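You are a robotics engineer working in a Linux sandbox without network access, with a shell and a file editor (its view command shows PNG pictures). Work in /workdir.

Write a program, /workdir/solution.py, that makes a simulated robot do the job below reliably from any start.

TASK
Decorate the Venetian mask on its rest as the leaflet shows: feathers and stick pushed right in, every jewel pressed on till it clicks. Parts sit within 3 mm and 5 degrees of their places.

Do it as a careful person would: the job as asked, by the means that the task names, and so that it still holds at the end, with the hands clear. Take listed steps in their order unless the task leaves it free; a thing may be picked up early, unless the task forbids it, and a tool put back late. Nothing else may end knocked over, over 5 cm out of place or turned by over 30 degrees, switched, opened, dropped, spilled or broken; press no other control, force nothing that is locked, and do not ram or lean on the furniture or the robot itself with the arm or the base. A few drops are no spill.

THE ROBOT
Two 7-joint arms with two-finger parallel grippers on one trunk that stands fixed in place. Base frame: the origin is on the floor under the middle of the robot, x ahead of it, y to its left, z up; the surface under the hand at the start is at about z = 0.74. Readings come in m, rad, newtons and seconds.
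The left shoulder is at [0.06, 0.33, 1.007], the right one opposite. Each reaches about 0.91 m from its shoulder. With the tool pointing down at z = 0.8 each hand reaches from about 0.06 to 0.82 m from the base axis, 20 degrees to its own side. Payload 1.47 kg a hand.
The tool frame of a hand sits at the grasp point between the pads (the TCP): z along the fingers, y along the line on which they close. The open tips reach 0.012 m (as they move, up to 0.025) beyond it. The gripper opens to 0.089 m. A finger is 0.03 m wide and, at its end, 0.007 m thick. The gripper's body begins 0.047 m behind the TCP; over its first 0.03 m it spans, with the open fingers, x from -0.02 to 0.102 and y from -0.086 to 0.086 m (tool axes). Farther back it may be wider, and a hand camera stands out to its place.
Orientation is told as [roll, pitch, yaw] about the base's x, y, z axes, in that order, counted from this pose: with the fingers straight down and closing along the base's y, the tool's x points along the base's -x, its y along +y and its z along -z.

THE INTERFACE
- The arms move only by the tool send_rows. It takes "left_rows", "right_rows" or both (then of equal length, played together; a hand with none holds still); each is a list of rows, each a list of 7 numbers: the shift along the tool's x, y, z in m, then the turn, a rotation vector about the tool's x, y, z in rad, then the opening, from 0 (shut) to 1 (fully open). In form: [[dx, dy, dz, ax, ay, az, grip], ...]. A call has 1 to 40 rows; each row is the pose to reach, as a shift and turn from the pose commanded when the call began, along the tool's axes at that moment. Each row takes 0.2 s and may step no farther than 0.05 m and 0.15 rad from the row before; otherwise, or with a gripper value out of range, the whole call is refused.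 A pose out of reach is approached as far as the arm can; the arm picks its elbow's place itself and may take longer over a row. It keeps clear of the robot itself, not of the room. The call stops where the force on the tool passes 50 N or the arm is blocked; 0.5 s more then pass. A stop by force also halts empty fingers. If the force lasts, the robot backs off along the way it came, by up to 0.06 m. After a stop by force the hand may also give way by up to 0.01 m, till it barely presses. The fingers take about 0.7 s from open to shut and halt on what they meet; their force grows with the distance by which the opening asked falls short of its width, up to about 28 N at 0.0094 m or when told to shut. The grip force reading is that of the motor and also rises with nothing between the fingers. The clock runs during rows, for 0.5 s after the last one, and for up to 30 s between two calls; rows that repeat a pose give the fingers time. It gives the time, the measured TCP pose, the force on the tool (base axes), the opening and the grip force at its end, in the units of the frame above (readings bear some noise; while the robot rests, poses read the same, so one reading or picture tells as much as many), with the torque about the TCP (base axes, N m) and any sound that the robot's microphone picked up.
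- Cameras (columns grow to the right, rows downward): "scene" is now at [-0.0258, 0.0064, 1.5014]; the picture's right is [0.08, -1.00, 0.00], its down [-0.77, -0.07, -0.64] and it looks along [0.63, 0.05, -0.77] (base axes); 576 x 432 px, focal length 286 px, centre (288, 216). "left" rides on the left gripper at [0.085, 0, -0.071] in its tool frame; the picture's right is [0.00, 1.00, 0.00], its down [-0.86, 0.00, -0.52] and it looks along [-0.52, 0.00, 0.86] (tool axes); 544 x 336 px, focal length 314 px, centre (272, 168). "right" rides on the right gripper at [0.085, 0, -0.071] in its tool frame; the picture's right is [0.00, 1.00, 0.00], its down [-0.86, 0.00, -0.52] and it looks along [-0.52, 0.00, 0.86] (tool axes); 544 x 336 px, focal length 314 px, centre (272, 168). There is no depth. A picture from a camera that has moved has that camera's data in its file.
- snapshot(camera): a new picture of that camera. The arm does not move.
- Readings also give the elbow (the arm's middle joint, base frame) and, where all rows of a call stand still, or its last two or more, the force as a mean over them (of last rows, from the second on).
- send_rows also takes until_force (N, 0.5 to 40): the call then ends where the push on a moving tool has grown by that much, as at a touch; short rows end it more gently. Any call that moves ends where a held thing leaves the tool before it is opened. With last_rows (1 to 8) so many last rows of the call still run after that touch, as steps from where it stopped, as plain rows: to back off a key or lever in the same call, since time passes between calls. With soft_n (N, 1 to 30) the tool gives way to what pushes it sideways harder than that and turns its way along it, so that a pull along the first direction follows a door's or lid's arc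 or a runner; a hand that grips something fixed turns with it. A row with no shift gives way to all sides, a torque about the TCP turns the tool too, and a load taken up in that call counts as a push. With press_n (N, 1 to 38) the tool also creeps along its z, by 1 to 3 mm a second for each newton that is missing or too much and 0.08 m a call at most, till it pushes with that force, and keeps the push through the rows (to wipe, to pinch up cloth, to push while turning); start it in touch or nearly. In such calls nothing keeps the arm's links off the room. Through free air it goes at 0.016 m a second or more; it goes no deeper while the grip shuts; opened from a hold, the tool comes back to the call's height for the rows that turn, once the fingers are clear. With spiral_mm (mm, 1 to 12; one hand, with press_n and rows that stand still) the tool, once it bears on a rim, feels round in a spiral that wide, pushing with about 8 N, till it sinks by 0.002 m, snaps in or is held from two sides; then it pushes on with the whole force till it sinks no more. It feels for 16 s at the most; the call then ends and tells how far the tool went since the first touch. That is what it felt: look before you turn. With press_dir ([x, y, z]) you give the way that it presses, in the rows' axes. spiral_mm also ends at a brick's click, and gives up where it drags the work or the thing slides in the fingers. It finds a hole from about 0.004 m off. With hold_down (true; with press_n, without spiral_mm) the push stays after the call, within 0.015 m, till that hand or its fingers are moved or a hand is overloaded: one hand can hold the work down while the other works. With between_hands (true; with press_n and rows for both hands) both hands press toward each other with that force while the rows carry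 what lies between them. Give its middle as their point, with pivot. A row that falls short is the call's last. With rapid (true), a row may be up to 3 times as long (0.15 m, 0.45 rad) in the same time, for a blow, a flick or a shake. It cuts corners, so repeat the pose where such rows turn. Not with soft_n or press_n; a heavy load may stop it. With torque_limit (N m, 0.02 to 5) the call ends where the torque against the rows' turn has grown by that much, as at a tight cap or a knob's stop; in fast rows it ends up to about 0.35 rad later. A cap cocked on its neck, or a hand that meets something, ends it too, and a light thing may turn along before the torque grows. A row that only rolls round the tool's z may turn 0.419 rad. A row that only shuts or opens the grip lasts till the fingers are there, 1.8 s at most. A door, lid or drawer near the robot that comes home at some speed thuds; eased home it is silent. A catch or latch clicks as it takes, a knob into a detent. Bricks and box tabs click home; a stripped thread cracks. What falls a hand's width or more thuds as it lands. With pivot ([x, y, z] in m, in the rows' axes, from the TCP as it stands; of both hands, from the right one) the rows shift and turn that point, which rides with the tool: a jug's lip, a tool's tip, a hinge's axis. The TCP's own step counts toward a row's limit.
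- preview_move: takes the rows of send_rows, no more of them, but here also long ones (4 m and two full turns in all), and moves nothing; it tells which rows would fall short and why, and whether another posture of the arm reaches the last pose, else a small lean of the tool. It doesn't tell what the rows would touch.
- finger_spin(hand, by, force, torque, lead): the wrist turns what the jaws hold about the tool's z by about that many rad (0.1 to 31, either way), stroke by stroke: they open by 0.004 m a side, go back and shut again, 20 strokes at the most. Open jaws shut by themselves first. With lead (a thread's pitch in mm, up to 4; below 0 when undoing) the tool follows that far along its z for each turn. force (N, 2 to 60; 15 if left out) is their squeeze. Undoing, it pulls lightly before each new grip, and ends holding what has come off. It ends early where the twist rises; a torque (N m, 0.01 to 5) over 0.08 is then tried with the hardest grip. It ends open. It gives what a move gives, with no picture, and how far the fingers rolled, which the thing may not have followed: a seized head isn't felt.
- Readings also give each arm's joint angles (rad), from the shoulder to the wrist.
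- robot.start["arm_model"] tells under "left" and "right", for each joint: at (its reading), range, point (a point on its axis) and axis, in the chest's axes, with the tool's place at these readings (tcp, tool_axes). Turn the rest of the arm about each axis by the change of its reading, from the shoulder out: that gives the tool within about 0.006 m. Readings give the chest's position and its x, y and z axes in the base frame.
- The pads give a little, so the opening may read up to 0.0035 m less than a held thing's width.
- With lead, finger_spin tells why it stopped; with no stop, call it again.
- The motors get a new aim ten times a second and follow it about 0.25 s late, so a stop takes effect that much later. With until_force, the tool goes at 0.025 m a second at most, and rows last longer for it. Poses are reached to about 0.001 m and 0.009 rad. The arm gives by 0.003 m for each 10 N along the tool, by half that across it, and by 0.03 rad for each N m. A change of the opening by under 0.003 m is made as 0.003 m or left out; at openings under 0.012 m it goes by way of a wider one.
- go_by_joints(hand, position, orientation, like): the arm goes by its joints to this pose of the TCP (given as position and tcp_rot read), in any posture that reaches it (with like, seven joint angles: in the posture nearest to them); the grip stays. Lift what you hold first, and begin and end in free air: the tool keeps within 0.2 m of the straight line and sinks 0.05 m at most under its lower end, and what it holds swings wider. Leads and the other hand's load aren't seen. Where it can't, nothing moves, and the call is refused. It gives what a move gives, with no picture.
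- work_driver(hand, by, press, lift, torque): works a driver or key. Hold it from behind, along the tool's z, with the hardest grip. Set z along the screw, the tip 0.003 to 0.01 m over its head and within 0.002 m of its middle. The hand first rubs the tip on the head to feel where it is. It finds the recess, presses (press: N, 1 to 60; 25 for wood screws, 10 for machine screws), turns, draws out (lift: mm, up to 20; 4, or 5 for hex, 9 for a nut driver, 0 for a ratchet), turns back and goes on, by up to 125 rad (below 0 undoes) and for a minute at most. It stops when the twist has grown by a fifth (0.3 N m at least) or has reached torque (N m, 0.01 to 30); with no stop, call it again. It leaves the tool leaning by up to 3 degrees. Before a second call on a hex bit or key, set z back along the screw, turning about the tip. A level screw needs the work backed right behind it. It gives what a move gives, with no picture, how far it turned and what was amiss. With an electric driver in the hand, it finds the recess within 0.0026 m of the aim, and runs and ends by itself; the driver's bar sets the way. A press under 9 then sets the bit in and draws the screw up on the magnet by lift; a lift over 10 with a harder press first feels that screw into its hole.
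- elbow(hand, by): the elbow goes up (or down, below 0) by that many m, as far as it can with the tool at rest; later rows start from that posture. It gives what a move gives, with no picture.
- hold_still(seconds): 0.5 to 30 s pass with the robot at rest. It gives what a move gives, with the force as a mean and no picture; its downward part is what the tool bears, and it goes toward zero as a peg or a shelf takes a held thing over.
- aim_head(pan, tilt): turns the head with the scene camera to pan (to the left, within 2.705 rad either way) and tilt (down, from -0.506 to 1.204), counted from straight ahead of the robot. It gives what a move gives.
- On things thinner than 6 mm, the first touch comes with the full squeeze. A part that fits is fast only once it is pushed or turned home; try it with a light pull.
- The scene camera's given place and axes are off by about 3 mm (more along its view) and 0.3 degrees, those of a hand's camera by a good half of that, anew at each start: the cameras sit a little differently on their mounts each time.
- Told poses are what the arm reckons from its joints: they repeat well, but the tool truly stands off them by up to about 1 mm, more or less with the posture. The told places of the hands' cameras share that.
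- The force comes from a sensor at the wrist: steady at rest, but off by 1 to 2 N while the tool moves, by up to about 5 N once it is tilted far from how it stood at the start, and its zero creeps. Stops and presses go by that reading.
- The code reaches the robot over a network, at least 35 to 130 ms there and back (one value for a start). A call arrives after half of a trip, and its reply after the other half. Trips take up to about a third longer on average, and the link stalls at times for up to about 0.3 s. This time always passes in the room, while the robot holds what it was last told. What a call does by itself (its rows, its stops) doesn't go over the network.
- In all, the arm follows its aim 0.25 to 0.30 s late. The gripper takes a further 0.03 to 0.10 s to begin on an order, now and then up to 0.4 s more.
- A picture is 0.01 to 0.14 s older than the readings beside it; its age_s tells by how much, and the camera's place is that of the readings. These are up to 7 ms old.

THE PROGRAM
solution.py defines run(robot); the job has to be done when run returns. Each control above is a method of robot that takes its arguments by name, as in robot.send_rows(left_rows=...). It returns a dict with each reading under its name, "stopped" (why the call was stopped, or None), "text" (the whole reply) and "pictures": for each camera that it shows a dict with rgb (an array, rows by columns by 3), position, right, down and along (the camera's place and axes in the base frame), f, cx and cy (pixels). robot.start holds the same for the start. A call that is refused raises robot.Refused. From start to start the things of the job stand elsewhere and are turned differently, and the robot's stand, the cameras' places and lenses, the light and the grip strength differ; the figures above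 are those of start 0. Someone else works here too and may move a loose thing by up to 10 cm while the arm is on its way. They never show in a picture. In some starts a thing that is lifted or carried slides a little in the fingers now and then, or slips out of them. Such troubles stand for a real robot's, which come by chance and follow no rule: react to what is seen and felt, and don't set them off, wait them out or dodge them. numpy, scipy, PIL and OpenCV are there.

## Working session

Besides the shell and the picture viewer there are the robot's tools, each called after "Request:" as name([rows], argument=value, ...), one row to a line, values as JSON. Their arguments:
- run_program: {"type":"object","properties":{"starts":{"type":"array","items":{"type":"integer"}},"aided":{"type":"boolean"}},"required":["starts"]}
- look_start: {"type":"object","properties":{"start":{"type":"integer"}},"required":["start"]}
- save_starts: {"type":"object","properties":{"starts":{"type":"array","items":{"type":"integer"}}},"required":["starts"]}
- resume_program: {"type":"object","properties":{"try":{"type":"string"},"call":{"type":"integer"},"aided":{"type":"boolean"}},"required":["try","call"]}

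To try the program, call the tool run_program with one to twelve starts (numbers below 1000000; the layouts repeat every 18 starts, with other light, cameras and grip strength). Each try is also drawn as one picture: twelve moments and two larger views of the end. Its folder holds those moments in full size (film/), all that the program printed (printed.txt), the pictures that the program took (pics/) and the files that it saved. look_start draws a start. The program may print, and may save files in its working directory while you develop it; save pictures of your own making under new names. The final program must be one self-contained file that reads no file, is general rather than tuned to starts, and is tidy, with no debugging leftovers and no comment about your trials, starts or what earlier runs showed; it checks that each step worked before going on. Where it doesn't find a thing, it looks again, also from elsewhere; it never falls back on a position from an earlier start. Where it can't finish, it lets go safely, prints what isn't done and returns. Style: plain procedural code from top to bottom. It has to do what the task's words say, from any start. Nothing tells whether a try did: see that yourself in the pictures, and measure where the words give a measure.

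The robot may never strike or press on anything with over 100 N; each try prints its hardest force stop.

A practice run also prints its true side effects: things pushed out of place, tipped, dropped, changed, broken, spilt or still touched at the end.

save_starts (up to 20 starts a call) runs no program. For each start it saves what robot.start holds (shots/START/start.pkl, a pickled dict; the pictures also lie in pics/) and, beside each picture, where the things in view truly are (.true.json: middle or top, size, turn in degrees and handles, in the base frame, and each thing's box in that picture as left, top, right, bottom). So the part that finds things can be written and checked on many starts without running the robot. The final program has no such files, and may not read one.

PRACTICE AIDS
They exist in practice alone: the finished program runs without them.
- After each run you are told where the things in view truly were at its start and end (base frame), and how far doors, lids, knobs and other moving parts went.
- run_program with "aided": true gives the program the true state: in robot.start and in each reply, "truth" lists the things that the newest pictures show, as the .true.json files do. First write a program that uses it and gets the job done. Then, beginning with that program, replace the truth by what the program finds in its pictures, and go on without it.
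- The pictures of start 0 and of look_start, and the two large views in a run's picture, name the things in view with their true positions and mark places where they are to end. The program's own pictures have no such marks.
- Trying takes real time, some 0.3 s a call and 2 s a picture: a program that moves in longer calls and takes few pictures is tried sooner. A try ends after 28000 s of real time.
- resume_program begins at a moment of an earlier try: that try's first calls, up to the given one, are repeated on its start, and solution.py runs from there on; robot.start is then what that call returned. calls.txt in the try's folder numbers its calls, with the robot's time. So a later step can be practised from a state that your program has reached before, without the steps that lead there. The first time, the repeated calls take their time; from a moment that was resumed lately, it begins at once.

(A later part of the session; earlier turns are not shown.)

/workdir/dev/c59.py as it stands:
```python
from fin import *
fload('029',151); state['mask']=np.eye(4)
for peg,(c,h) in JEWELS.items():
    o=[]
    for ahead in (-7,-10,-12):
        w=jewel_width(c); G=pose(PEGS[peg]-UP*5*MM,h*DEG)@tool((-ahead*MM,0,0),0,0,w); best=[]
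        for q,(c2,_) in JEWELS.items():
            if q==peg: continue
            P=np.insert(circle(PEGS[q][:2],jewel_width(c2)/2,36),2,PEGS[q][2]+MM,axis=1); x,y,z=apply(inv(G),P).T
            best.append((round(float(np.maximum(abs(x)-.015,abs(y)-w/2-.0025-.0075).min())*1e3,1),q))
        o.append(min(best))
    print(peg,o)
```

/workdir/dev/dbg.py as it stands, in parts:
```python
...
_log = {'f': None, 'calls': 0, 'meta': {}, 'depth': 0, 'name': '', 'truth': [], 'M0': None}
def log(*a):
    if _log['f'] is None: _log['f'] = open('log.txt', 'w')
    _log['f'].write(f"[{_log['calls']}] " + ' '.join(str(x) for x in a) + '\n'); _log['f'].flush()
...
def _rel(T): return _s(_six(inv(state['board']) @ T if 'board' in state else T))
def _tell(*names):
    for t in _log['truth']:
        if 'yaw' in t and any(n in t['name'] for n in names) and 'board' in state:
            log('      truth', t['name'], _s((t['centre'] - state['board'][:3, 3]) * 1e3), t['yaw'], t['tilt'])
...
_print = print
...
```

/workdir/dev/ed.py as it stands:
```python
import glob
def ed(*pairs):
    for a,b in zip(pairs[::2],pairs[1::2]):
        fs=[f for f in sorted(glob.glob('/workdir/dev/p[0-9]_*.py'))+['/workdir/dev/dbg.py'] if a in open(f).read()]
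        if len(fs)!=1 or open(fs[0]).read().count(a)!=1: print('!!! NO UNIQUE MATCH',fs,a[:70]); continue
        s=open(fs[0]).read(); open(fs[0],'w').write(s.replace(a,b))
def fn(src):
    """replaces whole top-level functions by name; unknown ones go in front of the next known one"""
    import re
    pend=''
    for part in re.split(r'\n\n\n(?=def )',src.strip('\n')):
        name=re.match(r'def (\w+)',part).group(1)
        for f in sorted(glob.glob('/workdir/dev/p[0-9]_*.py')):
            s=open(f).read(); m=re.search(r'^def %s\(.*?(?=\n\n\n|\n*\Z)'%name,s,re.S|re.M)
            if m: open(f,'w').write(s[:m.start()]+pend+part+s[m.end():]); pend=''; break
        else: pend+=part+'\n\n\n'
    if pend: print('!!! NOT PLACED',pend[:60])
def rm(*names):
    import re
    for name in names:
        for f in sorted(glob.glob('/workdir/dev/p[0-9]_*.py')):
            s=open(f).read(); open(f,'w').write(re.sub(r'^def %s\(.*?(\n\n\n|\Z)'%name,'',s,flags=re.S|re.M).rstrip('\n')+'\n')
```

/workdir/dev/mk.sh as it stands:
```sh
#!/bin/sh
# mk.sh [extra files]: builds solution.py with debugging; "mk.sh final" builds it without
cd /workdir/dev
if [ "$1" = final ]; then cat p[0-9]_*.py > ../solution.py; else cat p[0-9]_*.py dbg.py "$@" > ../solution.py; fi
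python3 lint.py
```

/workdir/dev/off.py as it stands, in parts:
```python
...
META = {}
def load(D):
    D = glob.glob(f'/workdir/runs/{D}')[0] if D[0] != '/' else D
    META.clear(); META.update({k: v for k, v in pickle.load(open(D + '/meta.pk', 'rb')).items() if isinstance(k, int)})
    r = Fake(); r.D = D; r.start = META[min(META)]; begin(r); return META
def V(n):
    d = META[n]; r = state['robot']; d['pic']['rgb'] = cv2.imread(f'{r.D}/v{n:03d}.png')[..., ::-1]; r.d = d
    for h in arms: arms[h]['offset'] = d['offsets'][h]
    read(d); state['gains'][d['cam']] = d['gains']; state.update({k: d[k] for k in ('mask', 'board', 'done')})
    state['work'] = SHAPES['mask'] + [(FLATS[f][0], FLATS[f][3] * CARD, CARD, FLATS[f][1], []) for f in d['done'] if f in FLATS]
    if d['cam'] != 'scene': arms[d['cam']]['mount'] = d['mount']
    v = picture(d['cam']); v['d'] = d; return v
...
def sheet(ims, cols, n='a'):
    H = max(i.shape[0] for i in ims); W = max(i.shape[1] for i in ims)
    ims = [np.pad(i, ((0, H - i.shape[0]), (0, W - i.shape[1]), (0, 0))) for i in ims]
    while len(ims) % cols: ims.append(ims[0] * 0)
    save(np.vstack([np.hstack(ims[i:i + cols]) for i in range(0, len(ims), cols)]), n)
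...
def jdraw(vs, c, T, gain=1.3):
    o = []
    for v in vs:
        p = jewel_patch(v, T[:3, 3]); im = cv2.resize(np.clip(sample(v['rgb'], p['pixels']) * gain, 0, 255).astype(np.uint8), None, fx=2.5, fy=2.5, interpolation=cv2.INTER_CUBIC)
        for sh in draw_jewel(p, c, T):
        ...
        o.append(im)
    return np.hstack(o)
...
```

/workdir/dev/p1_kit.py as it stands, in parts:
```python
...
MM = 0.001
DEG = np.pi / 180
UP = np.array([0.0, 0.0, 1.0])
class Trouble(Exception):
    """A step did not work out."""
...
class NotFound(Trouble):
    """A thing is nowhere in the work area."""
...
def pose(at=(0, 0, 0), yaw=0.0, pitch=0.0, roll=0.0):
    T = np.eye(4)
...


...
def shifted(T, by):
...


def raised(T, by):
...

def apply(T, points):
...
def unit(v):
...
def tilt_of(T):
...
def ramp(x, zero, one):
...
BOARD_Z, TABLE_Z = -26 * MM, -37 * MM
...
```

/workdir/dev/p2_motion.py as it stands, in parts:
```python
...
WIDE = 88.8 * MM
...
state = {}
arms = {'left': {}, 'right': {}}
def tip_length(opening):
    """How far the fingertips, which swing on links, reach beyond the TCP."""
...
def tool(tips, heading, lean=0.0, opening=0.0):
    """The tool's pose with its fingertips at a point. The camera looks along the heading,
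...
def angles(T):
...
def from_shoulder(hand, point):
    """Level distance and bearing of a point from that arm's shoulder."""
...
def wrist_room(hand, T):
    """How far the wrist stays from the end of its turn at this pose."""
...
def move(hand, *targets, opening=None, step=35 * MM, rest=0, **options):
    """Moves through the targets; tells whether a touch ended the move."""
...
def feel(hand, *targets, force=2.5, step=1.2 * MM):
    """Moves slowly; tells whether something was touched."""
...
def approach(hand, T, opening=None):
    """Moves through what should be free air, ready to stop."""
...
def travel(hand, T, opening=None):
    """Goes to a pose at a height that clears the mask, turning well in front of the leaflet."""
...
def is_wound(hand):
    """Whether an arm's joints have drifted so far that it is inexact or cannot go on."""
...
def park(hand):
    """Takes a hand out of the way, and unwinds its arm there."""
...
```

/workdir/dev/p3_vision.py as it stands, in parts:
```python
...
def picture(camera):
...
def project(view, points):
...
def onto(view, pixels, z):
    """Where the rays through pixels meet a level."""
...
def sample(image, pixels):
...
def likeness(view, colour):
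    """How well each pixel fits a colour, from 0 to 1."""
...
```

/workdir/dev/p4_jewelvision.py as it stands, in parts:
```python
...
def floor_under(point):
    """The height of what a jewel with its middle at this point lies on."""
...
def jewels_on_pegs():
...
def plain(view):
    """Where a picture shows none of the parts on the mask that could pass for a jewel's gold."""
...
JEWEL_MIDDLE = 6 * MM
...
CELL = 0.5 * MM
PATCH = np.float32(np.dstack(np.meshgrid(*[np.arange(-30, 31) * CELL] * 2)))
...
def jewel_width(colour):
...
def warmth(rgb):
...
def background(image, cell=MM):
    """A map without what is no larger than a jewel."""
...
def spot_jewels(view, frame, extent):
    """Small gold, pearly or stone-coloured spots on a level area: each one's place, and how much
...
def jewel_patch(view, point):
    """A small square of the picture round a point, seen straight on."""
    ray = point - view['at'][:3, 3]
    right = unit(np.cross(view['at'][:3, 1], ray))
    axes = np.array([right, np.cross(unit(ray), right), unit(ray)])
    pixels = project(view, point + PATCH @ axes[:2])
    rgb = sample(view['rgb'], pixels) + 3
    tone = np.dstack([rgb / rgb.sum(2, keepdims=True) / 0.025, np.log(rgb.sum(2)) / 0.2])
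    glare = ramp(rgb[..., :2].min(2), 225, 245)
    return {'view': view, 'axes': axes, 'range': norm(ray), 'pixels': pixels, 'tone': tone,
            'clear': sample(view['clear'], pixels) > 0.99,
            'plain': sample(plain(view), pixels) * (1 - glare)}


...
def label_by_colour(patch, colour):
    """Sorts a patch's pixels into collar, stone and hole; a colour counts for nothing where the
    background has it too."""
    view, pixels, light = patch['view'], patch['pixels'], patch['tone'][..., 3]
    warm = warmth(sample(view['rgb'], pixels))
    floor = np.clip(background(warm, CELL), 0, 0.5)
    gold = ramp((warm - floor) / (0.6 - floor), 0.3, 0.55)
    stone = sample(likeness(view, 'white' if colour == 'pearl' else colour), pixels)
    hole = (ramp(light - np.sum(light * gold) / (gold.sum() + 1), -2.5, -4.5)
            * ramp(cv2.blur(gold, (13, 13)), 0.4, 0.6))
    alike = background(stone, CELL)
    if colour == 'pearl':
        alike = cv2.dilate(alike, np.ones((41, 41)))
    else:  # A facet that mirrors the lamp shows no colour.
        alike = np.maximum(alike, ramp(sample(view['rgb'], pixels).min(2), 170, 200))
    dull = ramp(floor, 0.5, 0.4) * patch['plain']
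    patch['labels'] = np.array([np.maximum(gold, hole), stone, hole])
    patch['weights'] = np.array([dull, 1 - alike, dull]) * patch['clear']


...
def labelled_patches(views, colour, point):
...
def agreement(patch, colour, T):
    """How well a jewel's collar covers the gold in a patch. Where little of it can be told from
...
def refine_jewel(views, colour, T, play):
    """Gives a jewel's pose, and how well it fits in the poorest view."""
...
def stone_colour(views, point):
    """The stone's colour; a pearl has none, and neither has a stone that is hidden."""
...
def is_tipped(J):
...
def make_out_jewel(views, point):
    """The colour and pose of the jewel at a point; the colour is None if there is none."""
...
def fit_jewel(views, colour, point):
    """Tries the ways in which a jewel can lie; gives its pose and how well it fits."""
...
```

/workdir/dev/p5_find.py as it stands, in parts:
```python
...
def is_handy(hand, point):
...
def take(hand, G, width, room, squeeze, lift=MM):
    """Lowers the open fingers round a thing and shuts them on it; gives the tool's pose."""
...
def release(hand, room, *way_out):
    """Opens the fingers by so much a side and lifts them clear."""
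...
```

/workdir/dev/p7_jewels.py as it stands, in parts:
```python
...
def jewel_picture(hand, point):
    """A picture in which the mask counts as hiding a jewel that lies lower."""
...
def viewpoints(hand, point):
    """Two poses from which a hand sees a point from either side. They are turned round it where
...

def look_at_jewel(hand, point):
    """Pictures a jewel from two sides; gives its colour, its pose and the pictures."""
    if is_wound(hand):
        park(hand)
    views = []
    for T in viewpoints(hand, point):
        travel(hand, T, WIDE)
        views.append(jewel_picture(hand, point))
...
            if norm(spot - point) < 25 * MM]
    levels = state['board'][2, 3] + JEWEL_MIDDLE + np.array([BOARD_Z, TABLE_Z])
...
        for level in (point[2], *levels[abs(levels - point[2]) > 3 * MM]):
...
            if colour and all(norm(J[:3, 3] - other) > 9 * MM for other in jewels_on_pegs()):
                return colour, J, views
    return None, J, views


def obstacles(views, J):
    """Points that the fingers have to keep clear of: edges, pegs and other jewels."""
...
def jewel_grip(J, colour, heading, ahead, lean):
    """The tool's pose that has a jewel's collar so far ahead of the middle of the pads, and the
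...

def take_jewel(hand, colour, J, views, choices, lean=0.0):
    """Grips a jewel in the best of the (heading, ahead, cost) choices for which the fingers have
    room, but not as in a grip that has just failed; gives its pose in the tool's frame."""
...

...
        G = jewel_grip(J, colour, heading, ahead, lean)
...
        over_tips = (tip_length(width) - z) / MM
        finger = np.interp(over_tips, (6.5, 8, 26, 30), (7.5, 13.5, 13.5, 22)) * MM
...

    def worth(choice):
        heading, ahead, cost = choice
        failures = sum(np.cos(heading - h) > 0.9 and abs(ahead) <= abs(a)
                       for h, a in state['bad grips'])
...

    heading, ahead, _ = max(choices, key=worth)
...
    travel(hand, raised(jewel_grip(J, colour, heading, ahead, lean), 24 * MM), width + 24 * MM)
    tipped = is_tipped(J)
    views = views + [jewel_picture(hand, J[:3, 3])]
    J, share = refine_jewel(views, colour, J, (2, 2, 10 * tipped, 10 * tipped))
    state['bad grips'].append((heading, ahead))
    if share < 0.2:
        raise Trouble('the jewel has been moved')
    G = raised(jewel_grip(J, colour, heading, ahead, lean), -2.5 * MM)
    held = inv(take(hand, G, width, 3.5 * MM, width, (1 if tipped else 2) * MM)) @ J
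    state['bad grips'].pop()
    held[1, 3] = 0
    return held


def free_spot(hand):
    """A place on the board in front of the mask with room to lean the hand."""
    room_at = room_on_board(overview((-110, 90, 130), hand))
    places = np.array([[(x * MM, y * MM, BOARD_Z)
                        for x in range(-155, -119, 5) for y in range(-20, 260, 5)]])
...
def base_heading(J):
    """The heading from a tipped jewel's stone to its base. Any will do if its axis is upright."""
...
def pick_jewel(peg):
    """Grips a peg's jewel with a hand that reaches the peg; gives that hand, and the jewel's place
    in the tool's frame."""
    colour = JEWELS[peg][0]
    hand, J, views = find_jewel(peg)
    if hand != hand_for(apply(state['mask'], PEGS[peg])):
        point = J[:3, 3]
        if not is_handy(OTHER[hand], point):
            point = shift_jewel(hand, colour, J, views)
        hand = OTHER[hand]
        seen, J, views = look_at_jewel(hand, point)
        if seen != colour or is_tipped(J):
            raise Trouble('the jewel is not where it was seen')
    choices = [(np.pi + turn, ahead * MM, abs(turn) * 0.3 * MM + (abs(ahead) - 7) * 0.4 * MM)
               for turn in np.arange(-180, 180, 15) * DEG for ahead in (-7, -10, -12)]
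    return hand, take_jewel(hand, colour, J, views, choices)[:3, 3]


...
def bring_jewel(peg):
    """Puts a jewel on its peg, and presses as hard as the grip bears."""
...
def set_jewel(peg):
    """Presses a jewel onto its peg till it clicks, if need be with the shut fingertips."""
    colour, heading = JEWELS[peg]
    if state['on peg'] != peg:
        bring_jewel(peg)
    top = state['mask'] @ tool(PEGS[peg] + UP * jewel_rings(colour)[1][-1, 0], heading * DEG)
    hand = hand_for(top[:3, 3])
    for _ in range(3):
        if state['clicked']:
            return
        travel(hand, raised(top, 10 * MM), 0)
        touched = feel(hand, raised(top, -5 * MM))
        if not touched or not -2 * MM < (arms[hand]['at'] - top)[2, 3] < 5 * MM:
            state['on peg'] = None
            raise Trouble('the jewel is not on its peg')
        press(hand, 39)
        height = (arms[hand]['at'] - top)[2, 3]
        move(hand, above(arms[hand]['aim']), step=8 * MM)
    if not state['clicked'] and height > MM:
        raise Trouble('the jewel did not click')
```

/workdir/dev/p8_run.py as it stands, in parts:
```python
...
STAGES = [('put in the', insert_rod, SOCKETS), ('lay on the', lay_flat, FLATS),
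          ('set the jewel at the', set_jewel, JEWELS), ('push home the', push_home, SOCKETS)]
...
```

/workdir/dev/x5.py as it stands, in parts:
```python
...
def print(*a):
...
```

View /workdir/pics/a.png

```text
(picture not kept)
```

```bash
cd /workdir/dev; cat > e6.py <<'E'
from ed import *
fn('''
def look_at_jewel(hand, point):
    """Pictures a jewel from two sides; gives its colour, its pose and the pictures."""
    if is_wound(hand):
        park(hand)
    views, points = [], [point]
    for T in viewpoints(hand, point):
        travel(hand, T, WIDE)
        views.append(jewel_picture(hand, point))
    near = [spot for spot, _ in spot_jewels(views[0], pose(point), (15 * MM, 15 * MM))
            if norm(spot - point) < 25 * MM]
    levels = state['board'][2, 3] + JEWEL_MIDDLE + np.array([BOARD_Z, TABLE_Z])
    for guess in sorted(near, key=lambda spot: norm(spot - point))[:1] + [point]:
        for level in (point[2], *levels[abs(levels - point[2]) > 3 * MM]):
            colour, J = make_out_jewel(views, onto(views[0], project(views[0], guess), level))
            if colour and all(norm(J[:3, 3] - other) > 9 * MM for other in jewels_on_pegs()):
                return colour, J, views
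    return None, J, views
'''.replace("views, points = [], [point]","views = []"))
fn('''
def take_jewel(hand, colour, J, views, choices, lean=0.0):
    """Grips a jewel in the best of the (heading, ahead, cost) choices for which the fingers have
    room, but not as in a grip that has just failed; gives its pose in the tool's frame."""
    width, points, floor = jewel_width(colour), obstacles(views, J), floor_under(J[:3, 3])

    def room(heading, ahead, over):
        G = jewel_grip(J, colour, heading, ahead, lean)
        x, y, z = apply(inv(G), points[points[:, 2] > floor + over]).T
        over_tips = (tip_length(width) - z) / MM
        finger = np.interp(over_tips, (6.5, 8, 26, 30), (7.5, 13.5, 13.5, 22)) * MM
        return np.maximum(abs(x) - 15 * MM, abs(y) - width / 2 - 3.5 * MM - finger).min(initial=1)

    def worth(choice):
        heading, ahead, cost = choice
        failures = sum(np.cos(heading - h) > 0.9 and abs(ahead) <= abs(a)
                       for h, a in state['bad grips'])
        awkward = wrist_room(hand, jewel_grip(J, colour, heading, ahead, lean)) < 20 * DEG
        return 2 * min(room(heading, ahead, 2 * MM), 3 * MM) - cost - (awkward + 5 * failures) * MM

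    heading, ahead, _ = max(choices, key=worth)
    if room(heading, ahead, 22 * MM) < -2 * MM:
        raise NotFound('a jewel lies under a part of the mask')
    travel(hand, raised(jewel_grip(J, colour, heading, ahead, lean), 24 * MM), width + 24 * MM)
    tipped = is_tipped(J)
    views = views + [jewel_picture(hand, J[:3, 3])]
    J, share = refine_jewel(views, colour, J, (2, 2, 10 * tipped, 10 * tipped))
    state['bad grips'].append((heading, ahead))
    if share < 0.2:
        raise Trouble('the jewel has been moved')
    G = raised(jewel_grip(J, colour, heading, ahead, lean), -2.5 * MM)
    held = inv(take(hand, G, width, 3.5 * MM, width, (1 if tipped else 2) * MM)) @ J
    state['bad grips'].pop()
    held[1, 3] = 0
    return held


def sweep_under_frill():
    """Wipes along the mask's rest with one fingertip, which brings out a jewel that has rolled
    under the left frill."""
    def beside(bearing, ahead=0):
        middle = state['mask'] @ pose((-10 * MM, 61 * MM, BOARD_Z + 5 * MM), bearing * DEG)
        corner = middle @ pose((58 * MM, ahead * MM, 0), 90 * DEG, 0, 47 * DEG)
        return corner @ tool((-15 * MM, WIDE / 2, 0), 0, 0, WIDE)

    way = [beside(115, -25), *map(beside, range(115, 171, 5)), beside(170, 20)]
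    back = pose((0, 0, -90 * MM))
    travel('left', way[0] @ back, WIDE)
    approach('left', raised(way[0], 4 * MM))
    feel('left', raised(way[0], -5 * MM), step=MM)
    gap = (arms['left']['at'] - way[0])[2, 3]
    feel('left', raised(way[0], gap + 1.5 * MM))
    feel('left', *[raised(T, gap + 1.5 * MM) for T in way[1:]], step=3 * MM)
    move('left', arms['left']['aim'] @ back, step=8 * MM)


def press(hand, force):
    """Presses straight down. The arm gives outward under such a load, so the command leans toward
    the shoulder."""
    start = arms[hand]['aim']
    way = -UP - 0.42 * pose(yaw=from_shoulder(hand, start[:3, 3])[1])[:3, 0]
    if not feel(hand, shifted(start, way * force * 1.1 * MM), force=force, step=1.5 * MM):
        move(hand, arms[hand]['at'], step=5 * MM)
''')
E
python3 e6.py; python3 c59.py; cat x3.py
```

```text
upper middle [(-3.5, 'lower middle'), (-6.5, 'lower middle'), (-8.5, 'lower middle')]
lower middle [(11.5, 'left crown'), (11.8, 'left crown'), (12.4, 'left crown')]
right crown [(2.0, 'right inner brow'), (2.0, 'right inner brow'), (2.0, 'right inner brow')]
left crown [(2.0, 'left inner brow'), (2.0, 'left inner brow'), (2.0, 'left inner brow')]
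right outer brow [(21.4, 'right inner brow'), (24.4, 'right inner brow'), (25.3, 'right cheek')]
right inner brow [(6.2, 'right crown'), (9.2, 'right crown'), (11.2, 'right crown')]
left inner brow [(6.2, 'left crown'), (9.2, 'left crown'), (11.2, 'left crown')]
left outer brow [(21.4, 'left inner brow'), (24.4, 'left inner brow'), (25.3, 'left cheek')]
right cheek [(37.0, 'right outer brow'), (37.0, 'right outer brow'), (37.0, 'right outer brow')]
left cheek [(37.0, 'left outer brow'), (37.0, 'left outer brow'), (37.0, 'left outer brow')]

# chaos: opens the fingers part way through a carry
_log.update(limit=2000, dropped=set(), rng=None)
_getattr = Spy.__getattr__
def _chaos(s, n):
    g = _getattr(s, n)
    if n != 'send_rows': return g
    def c(**k):
        if _log['rng'] is None: _log['rng'] = np.random.default_rng(int(np.sum(s.start['pictures']['scene']['rgb'], dtype=np.int64)))
        h = 'left' if 'left_rows' in k else 'right'; rows = k[h + '_rows']; name = _log['name']
        if len(k) == 1 and arms[h]['taken'] is not None and norm(rows[-1][:2]) > .05 and tilt_of(arms[h]['aim'] @ twist(rows[-1]) @ DOWN) < .5 and name not in _log['dropped']:
            _log['dropped'].add(name)
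            if _log['rng'].random() < (P_JEWEL if name in JEWELS else P_PART):
                i = int(_log['rng'].integers(0, max(1, len(rows) - 3)))
                rows = rows[:i] + [r[:6] + [min(1, (arms[h]['opening'] + .012) / WIDE)] for r in rows[i:i + 2]]
                r = g(**{h + '_rows': rows}); r['stopped'] = 'the held thing left the tool'
                log('CHAOS', name, _s((r[h + '_position'] - state['board'][:3, 3]) * 1e3))
                return r
        return g(**k)
    return c
Spy.__getattr__ = _chaos
P_PART, P_JEWEL = .4, .3
def print(*a):
    log('PRINT', *a)
    if a[0] == 'FAILED': _print(*a)
```

```bash
cd /workdir/dev; cat > e7.py <<'E'
from ed import *
ed("""    choices = [(np.pi + turn, ahead * MM, abs(turn) * 0.3 * MM + (abs(ahead) - 7) * 0.4 * MM)
               for turn in np.arange(-180, 180, 15) * DEG for ahead in (-7, -10, -12)]
""","""    side = 1 if peg == 'upper middle' and 'lower middle' in state['done'] else -1
    choices = [(np.pi + turn, side * off * MM, abs(turn) * 0.3 * MM + (off - 7) * 0.4 * MM)
               for turn in np.arange(-180, 180, 15) * DEG for off in (7, 10, 12)]
""",
'''    """Grips a peg's jewel with a hand that reaches the peg; gives that hand, and the jewel's place
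    in the tool's frame."""''',
'''    """Grips a peg's jewel with a hand that reaches the peg, at that edge of the pads which keeps
    them off its neighbours; gives the hand, and the jewel's place in the tool's frame."""''',
"""    if state['on peg'] != peg:
        bring_jewel(peg)
""","""    try:
        if state['on peg'] != peg:
            bring_jewel(peg)
    except NotFound:
        sweep_under_frill()
        raise
""")
E
python3 e7.py
cat > c62.py <<'E'
from off import *
import re
for D in sorted(glob.glob('/workdir/runs/02[357]_*')):
    load(D)
    for l in open(D+'/log.txt'):
        m=re.match(r'\[(\d+)\]   jewel pearl 3 [\d.]+ \(([^)]*)\).* tilt 0 ',l)
        if not m: continue
        n=int(m[1]); o=[]
        for k in [k for k in META if k<=n][-3:]:
            v=V(k); p=apply(state['board'],np.array(m[2].split(),float)*MM)+UP*.005
            q=jewel_patch(v,p); rgb=sample(v['rgb'],q['pixels']); L=rgb[...,:2].min(2); c=norm(PATCH,axis=2)<.003
            o.append(f"{np.median(L[c])/np.median(L):.1f}/{np.median(warmth(rgb)[c]):.2f}")
        print(D[-3:],*o,end=' | '); break
E
python3 c62.py
```

```text
t54 1.3/0.05 1.2/0.06 0.9/0.12 | t56 1.2/0.05 1.2/0.04 0.7/0.12 | t57 1.4/0.08 1.2/0.05 1.0/0.13 | t59 1.3/0.07 1.3/0.06 0.9/0.14 | t60 1.2/0.05 1.1/0.07 0.2/0.13 | t61 1.2/0.04 1.3/0.06 1.0/0.12 | t62 1.3/0.06 1.3/0.06 0.9/0.13 | t65 1.3/0.05 1.3/0.05 0.9/0.12 | t67 1.3/0.07 1.3/0.05 0.7/0.12 | t68 1.2/0.05 1.5/0.09 1.1/0.13 | t70 1.4/0.07 1.5/0.09 1.0/0.13 | 100 1.3/0.08 1.2/0.09 1.0/0.13 | 102 1.6/0.05 1.3/0.07 1.0/0.12 | 103 1.2/0.06 1.3/0.07 0.7/0.13 | 104 1.2/0.05 1.4/0.06 0.9/0.13 | 106 1.3/0.05 1.6/0.08 1.0/0.13 | 107 1.2/0.06 1.2/0.07 1.0/0.12 | t91 1.3/0.05 1.5/0.08 1.1/0.13 | t94 1.2/0.05 1.4/0.08 1.1/0.13 | t95 1.3/0.07 1.3/0.06 0.9/0.14 |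 t96 1.2/0.06 1.1/0.06 1.2/0.12 | t97 1.2/0.05 1.3/0.06 1.0/0.13 | t99 1.3/0.05 1.4/0.08 1.0/0.12 | 109 1.2/0.05 1.4/0.06 1.0/0.12 | 110 1.3/0.07 1.1/0.06 1.0/-0.00 | 111 1.5/0.07 1.2/0.05 1.0/0.14 | 112 1.2/0.05 1.4/0.07 1.1/0.12 | 116 1.3/0.05 1.2/0.04 0.9/0.11 | 117 1.3/0.05 1.4/0.07 1.0/0.14 | 118 1.2/0.06 1.2/0.06 0.9/0.13 | 119 1.3/0.05 1.3/0.06 0.9/0.12 | 120 1.3/0.06 1.5/0.08 0.9/0.13 | 123 1.2/0.04 1.4/0.07 1.0/0.13 | 125 1.2/0.04 1.4/0.07 1.0/0.11 | 126 1.3/0.07 1.2/0.06 0.9/0.13 | 
```

```bash
cd /workdir/dev; cat > e8.py <<'E'
from ed import *
ed("""    glare = ramp(rgb[..., :2].min(2), 225, 245)
    return {'view': view, 'axes': axes, 'range': norm(ray), 'pixels': pixels, 'tone': tone,
            'clear': sample(view['clear'], pixels) > 0.99,
            'plain': sample(plain(view), pixels) * (1 - glare)}
""","""    pale = rgb[..., :2].min(2)
    glare = ramp(pale / np.median(pale), 1.55, 1.75) * ramp(warmth(rgb), 0.45, 0.35)
    return {'view': view, 'axes': axes, 'range': norm(ray), 'pixels': pixels, 'tone': tone,
            'clear': sample(view['clear'], pixels) > 0.99, 'glare': glare,
            'plain': sample(plain(view), pixels) * (1 - glare) * ramp(pale, 245, 225)}
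""",
"""        alike = cv2.dilate(alike, np.ones((41, 41)))
""","""        alike = np.maximum(cv2.dilate(alike, np.ones((41, 41))), patch['glare'])
""")
E
python3 e8.py; python3 c58.py; (python3 b7.py 023; python3 b7.py 027) 2>&1
```

```text
479 pearl pearl 0.73 [-0.53  0.33 -2.58] 180 0 [0.73, 0.94]
479 pearl red 0.56 [ 1.16  2.19 -3.64] 122 20 [0.57, 0.81]
589 pearl pearl 0.84 [ 0.04 -1.57 -2.59] 180 0 [0.84, 0.92]
589 pearl red 0.66 [ 0.59  0.52 -4.29] 122 58 [0.66, 0.79]
595 pearl pearl 0.92 [-0.53 -0.9  -2.09] 180 0 [0.92, 0.93]
595 pearl red 0.78 [ 1.33 -0.73 -2.62] 128 -35 [0.8, 0.78]
144 plain

255 plain
09 982 None tilt 102 z 2 white 0 [  2.5  -2.4 -14.6]
11 483 None tilt 0 z -19 red j 0 [ 0.2  0.4 -0.1]
11 708 None tilt 0 z 11 blue  0 [-0.6 -0.1  0.9]
12 791 teal tilt 134 z -21 teal  128 [-0.8 -0.6 -2.2]
16 569 None tilt 137 z 6 green 180 [1.4 2.5 0.5]
16 588 pearl tilt 115 z -20 green 180 [-2.3  0.2  0.6]
16 604 pearl tilt 112 z -20 green 180 [-2.1  0.3  0.5]
16 703 green tilt 111 z -19 green 90 [-0.6  1.1 -0.1]
18 640 blue tilt 0 z -19 NONE
18 680 blue tilt 0 z -19 NONE
23 715 teal tilt 0 z -20 NONE
23 735 teal tilt 0 z -20 NONE
23 750 teal tilt 0 z -20 NONE
25 637 None tilt 0 z -19 teal  0 [ 0.8 -0.7  0.2]
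```

View /workdir/pics/a.png

```text
The path /workdir/pics/a.png does not exist. Please provide a valid path.
```

```bash
cd /workdir/dev; cat > c63.py <<'E'
from off import *
import re
ims=[]
for s,n in ((111,483),(116,588),(116,604),(125,637)):
    D=f'/workdir/runs/027_start{s}'; load(D)
    m=[re.match(r'\[%d\]   jewel \w+ 2 [\d.]+ \(([^)]*)\)'%n,l) for l in open(D+'/log.txt')]; m=[x for x in m if x][0]
    vs=[V(k) for k in [k for k in META if k<=n][-2:]]; p=apply(state['board'],np.array(m[1].split(),float)*MM); p[2]=floor_under(p)+JEWEL_MIDDLE
    c=stone_colour(vs,p); J,sh=fit_jewel(vs,c,p); print(s,n,m[1],c,round(sh,2),round(tilt_of(J)/DEG),[round(float(agreement(q,c,J)),2) for q in labelled_patches(vs,c,J[:3,3])])
    row=[jdraw(vs,c,J,1)]
    for q in labelled_patches(vs,c,J[:3,3]):
        for k in ('labels','weights'): row.append(cv2.resize(np.uint8(np.moveaxis(q[k],0,2)*255),row[0].shape[:1]*2,interpolation=0))
    ims.append(np.hstack(row))
sheet(ims,1)
E
python3 c63.py
```

```text
111 483 -73.0 93.4 -18.8 red 0.42 0 [0.61, 0.42]
116 588 -145.2 50.5 -16.3 pearl 0.79 114 [0.79, 0.88]
116 604 -147.0 50.9 -19.1 pearl 0.79 113 [0.88, 0.78]
125 637 -65.1 106.1 9.1 teal 0.0 108 [0.29, 0.0]
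```

View /workdir/pics/a.png

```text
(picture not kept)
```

```bash
cd /workdir/dev; cp bak10/p4_jewelvision.py p4_jewelvision.py; cat > e8.py <<'E'
from ed import *
ed("""    warm = warmth(sample(view['rgb'], pixels))
    floor = np.clip(background(warm, CELL), 0, 0.5)
    gold = ramp((warm - floor) / (0.6 - floor), 0.3, 0.55)
    stone = sample(likeness(view, 'white' if colour == 'pearl' else colour), pixels)
""","""    rgb = sample(view['rgb'], pixels)
    warm, pale = warmth(rgb), rgb[..., :2].min(2)
    floor = np.clip(background(warm, CELL), 0, 0.5)
    shining = ramp(pale / (np.percentile(pale, 75) + 3), 1.45, 1.6) * ramp(warm, 0.04, 0.08)
    gold = np.maximum(ramp((warm - floor) / (0.6 - floor), 0.3, 0.55), shining)
    stone = sample(likeness(view, 'white' if colour == 'pearl' else colour), pixels) * (1 - shining)
""","ramp(sample(view['rgb'], pixels).min(2), 170, 200)","ramp(rgb.min(2), 170, 200)")
E
python3 e8.py; (python3 b7.py 023; python3 b7.py 027) 2>&1; python3 c58.py; python3 c63.py
```

```text
144 plain

258 plain
09 982 None tilt 102 z 1 white 0 [  2.5  -2.1 -15.3]
11 708 None tilt 0 z 11 blue  0 [-0.6 -0.1  0.9]
12 791 teal tilt 134 z -21 teal  128 [-0.8 -0.6 -2.2]
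16 569 pearl tilt 138 z 6 green 180 [1.8 0.8 0.1]
16 703 green tilt 110 z -19 green 90 [-0.6  1.  -0. ]
18 640 blue tilt 0 z -19 NONE
18 680 blue tilt 0 z -19 NONE
23 715 teal tilt 0 z -20 NONE
23 735 teal tilt 0 z -20 NONE
23 750 teal tilt 0 z -19 NONE
25 637 None tilt 0 z -19 teal  0 [ 0.7 -0.7  0.4]
479 pearl pearl 0.84 [-0.5   0.23 -2.26] 180 0 [0.84, 0.95]
479 pearl red 0.71 [ 1.21  1.06 -2.11] 130 8 [0.71, 0.81]
589 pearl pearl 0.91 [ 0.04 -1.61 -2.48] 180 0 [0.91, 0.92]
589 pearl red 0.76 [ 1.09  0.13 -2.83] 129 47 [0.76, 0.79]
595 pearl pearl 0.92 [-0.53 -0.9  -2.08] 180 0 [0.92, 0.93]
595 pearl red 0.79 [ 1.32 -0.77 -2.56] 128 -35 [0.8, 0.79]
111 483 -73.0 93.4 -18.8 red 0.45 0 [0.61, 0.45]
116 588 -145.2 50.5 -16.3 pearl 0.82 180 [0.82, 0.92]
116 604 -147.0 50.9 -19.1 pearl 0.84 180 [0.89, 0.84]
125 637 -65.1 106.1 9.1 teal 0.0 107 [0.3, 0.0]
```

View /workdir/pics/a.png

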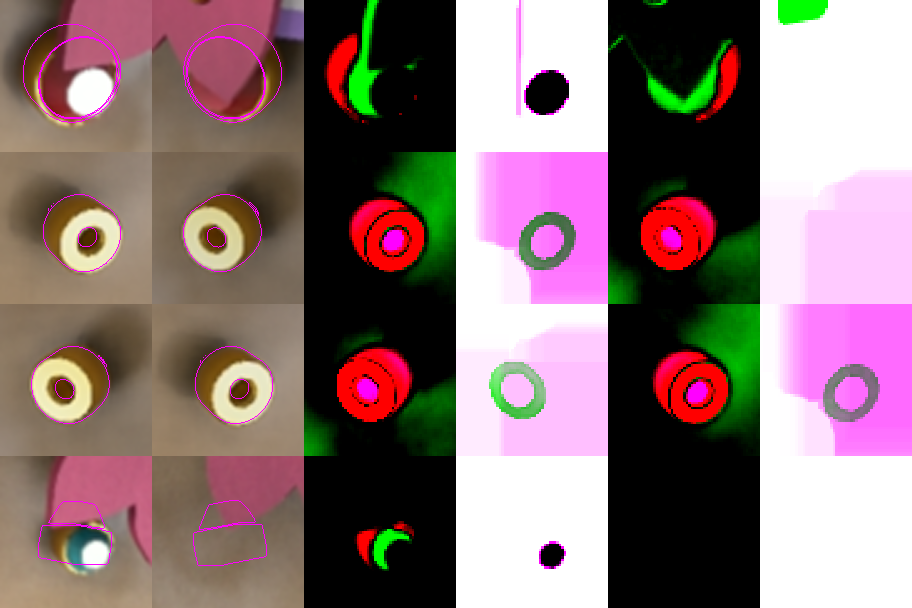

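```bash
cd /workdir/dev; cat > e9.py <<'E'
from ed import *
fn('''
def take_jewel(hand, colour, J, views, choices, lean=0.0):
    """Grips a jewel in the best of the (heading, ahead, cost) choices for which the fingers have
    room, but not as in a grip that has just failed; gives its pose in the tool's frame."""
    width, points = jewel_width(colour), obstacles(views, J)
    heights = points[:, 2] - floor_under(J[:3, 3])
    around, overhead = points[heights > 2 * MM], points[heights > 22 * MM]

    def room(G, points):
        x, y, z = apply(inv(G), points).T
        over_tips = (tip_length(width) - z) / MM
        finger = np.interp(over_tips, (6.5, 8, 26, 30), (7.5, 13.5, 13.5, 22)) * MM
        return np.maximum(abs(x) - 15 * MM, abs(y) - width / 2 - 3.5 * MM - finger).min(initial=1)

    def worth(choice):
        heading, ahead, cost = choice
        G = jewel_grip(J, colour, heading, ahead, lean)
        failures = sum(np.cos(heading - h) > 0.9 and abs(ahead) <= abs(a)
                       for h, a in state['bad grips'])
        awkward = wrist_room(hand, G) < 20 * DEG
        return 2 * min(room(G, around), 3 * MM) - cost - MM * awkward - 5 * MM * failures

    heading, ahead, _ = max(choices, key=worth)
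    G = jewel_grip(J, colour, heading, ahead, lean)
    if room(G, overhead) < -2 * MM:
        raise NotFound('a jewel lies under an edge of the mask')
    travel(hand, raised(G, 24 * MM), width + 24 * MM)
    tipped = is_tipped(J)
    views = views + [jewel_picture(hand, J[:3, 3])]
    J, share = refine_jewel(views, colour, J, (2, 2, 10 * tipped, 10 * tipped))
    state['bad grips'].append((heading, ahead))
    if share < 0.2:
        raise Trouble('the jewel has been moved')
    G = raised(jewel_grip(J, colour, heading, ahead, lean), -2.5 * MM)
    held = inv(take(hand, G, width, 3.5 * MM, width, (1 if tipped else 2) * MM)) @ J
    held[1, 3] = 0
    state['bad grips'].pop()
    away = [way for way in (J[:3, 3] - overhead) * [1, 1, 0] if norm(way) < width / 2 + 3 * MM]
    if away:  # Lifted here, it could catch on an edge.
        move(hand, shifted(arms[hand]['aim'], unit(sum(away)) * 10 * MM), step=3 * MM)
    return held
''')
E
python3 e9.py
cat > x6.py <<'E'

# plants two jewels under the place of the left frill before it is laid
def plant(name):
    rng = _log.setdefault('rng', np.random.default_rng(int(np.sum(state['robot'].start['pictures']['scene']['rgb'], dtype=np.int64))))
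    L = [t for t in state['robot'].start['truth'] if ('jewel' in t['name'] or 'stud' in t['name']) and is_handy('left', t['centre']) and id(t) not in _log.setdefault('planted', [])]
    t = max(L, key=lambda t: (t['tilt'] > 30) + rng.random() + .25 * ('red' in t['name'] or 'pearl' in t['name'])); _log['planted'].append(id(t))
    c, J, views = look_at_jewel('left', np.array(t['centre']))
    if not c: raise Trouble('plant: none')
    hs = [base_heading(J), base_heading(J) + np.pi] if is_tipped(J) else np.arange(90, 271, 15) * DEG
    held = take_jewel('left', c, J, views, [(h, -10 * MM, 0) for h in hs])
    lo = _log.setdefault('order', int(rng.integers(2))) ^ (name == 'plant 2')
    phi = (rng.uniform(115, 132) if lo else rng.uniform(148, 165)) * DEG
    R = 55 * MM + jewel_width(c) / 2 + (rng.uniform(1, 4) if name == 'plant 1' else rng.uniform(1, 18)) * MM
    at = arms['left']['at']; J = at @ held
    spot = state['board'] @ pose((-10 * MM, 61 * MM, BOARD_Z), phi) @ pose((R, 0, 0))
    down = spot @ inv(pose((*J[:2, 3], floor_under(J[:3, 3])), angles(at)[2])) @ at
    travel('left', raised(down, 6 * MM)); feel('left', raised(down, -4 * MM)); release('left', 2 * MM)
    _print('planted', c, round(tilt_of(J) / DEG), round(phi / DEG), round(R / MM)); log('PLANTED', c, _rel(spot)); state['overviews'].clear()
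STAGES.insert(0, ('plant', plant, ['plant 1', 'plant 2']))
_sweep, _feel = sweep_under_frill, feel
def sweep_under_frill():
    log('SWEEP'); _log['sweep'] = True
    try: _sweep()
    finally: _log['sweep'] = False
    picture('scene'); log('SWEPT'); _tell('jewel', 'stud', 'card mask', 'left pink', 'board')
def feel(*a, **k):
    r = _feel(*a, **k)
    if _log.get('sweep'): picture('left'); _tell('card mask', 'left pink')
    return r
E
./mk.sh x6.py
```

```text
1818 lines
```

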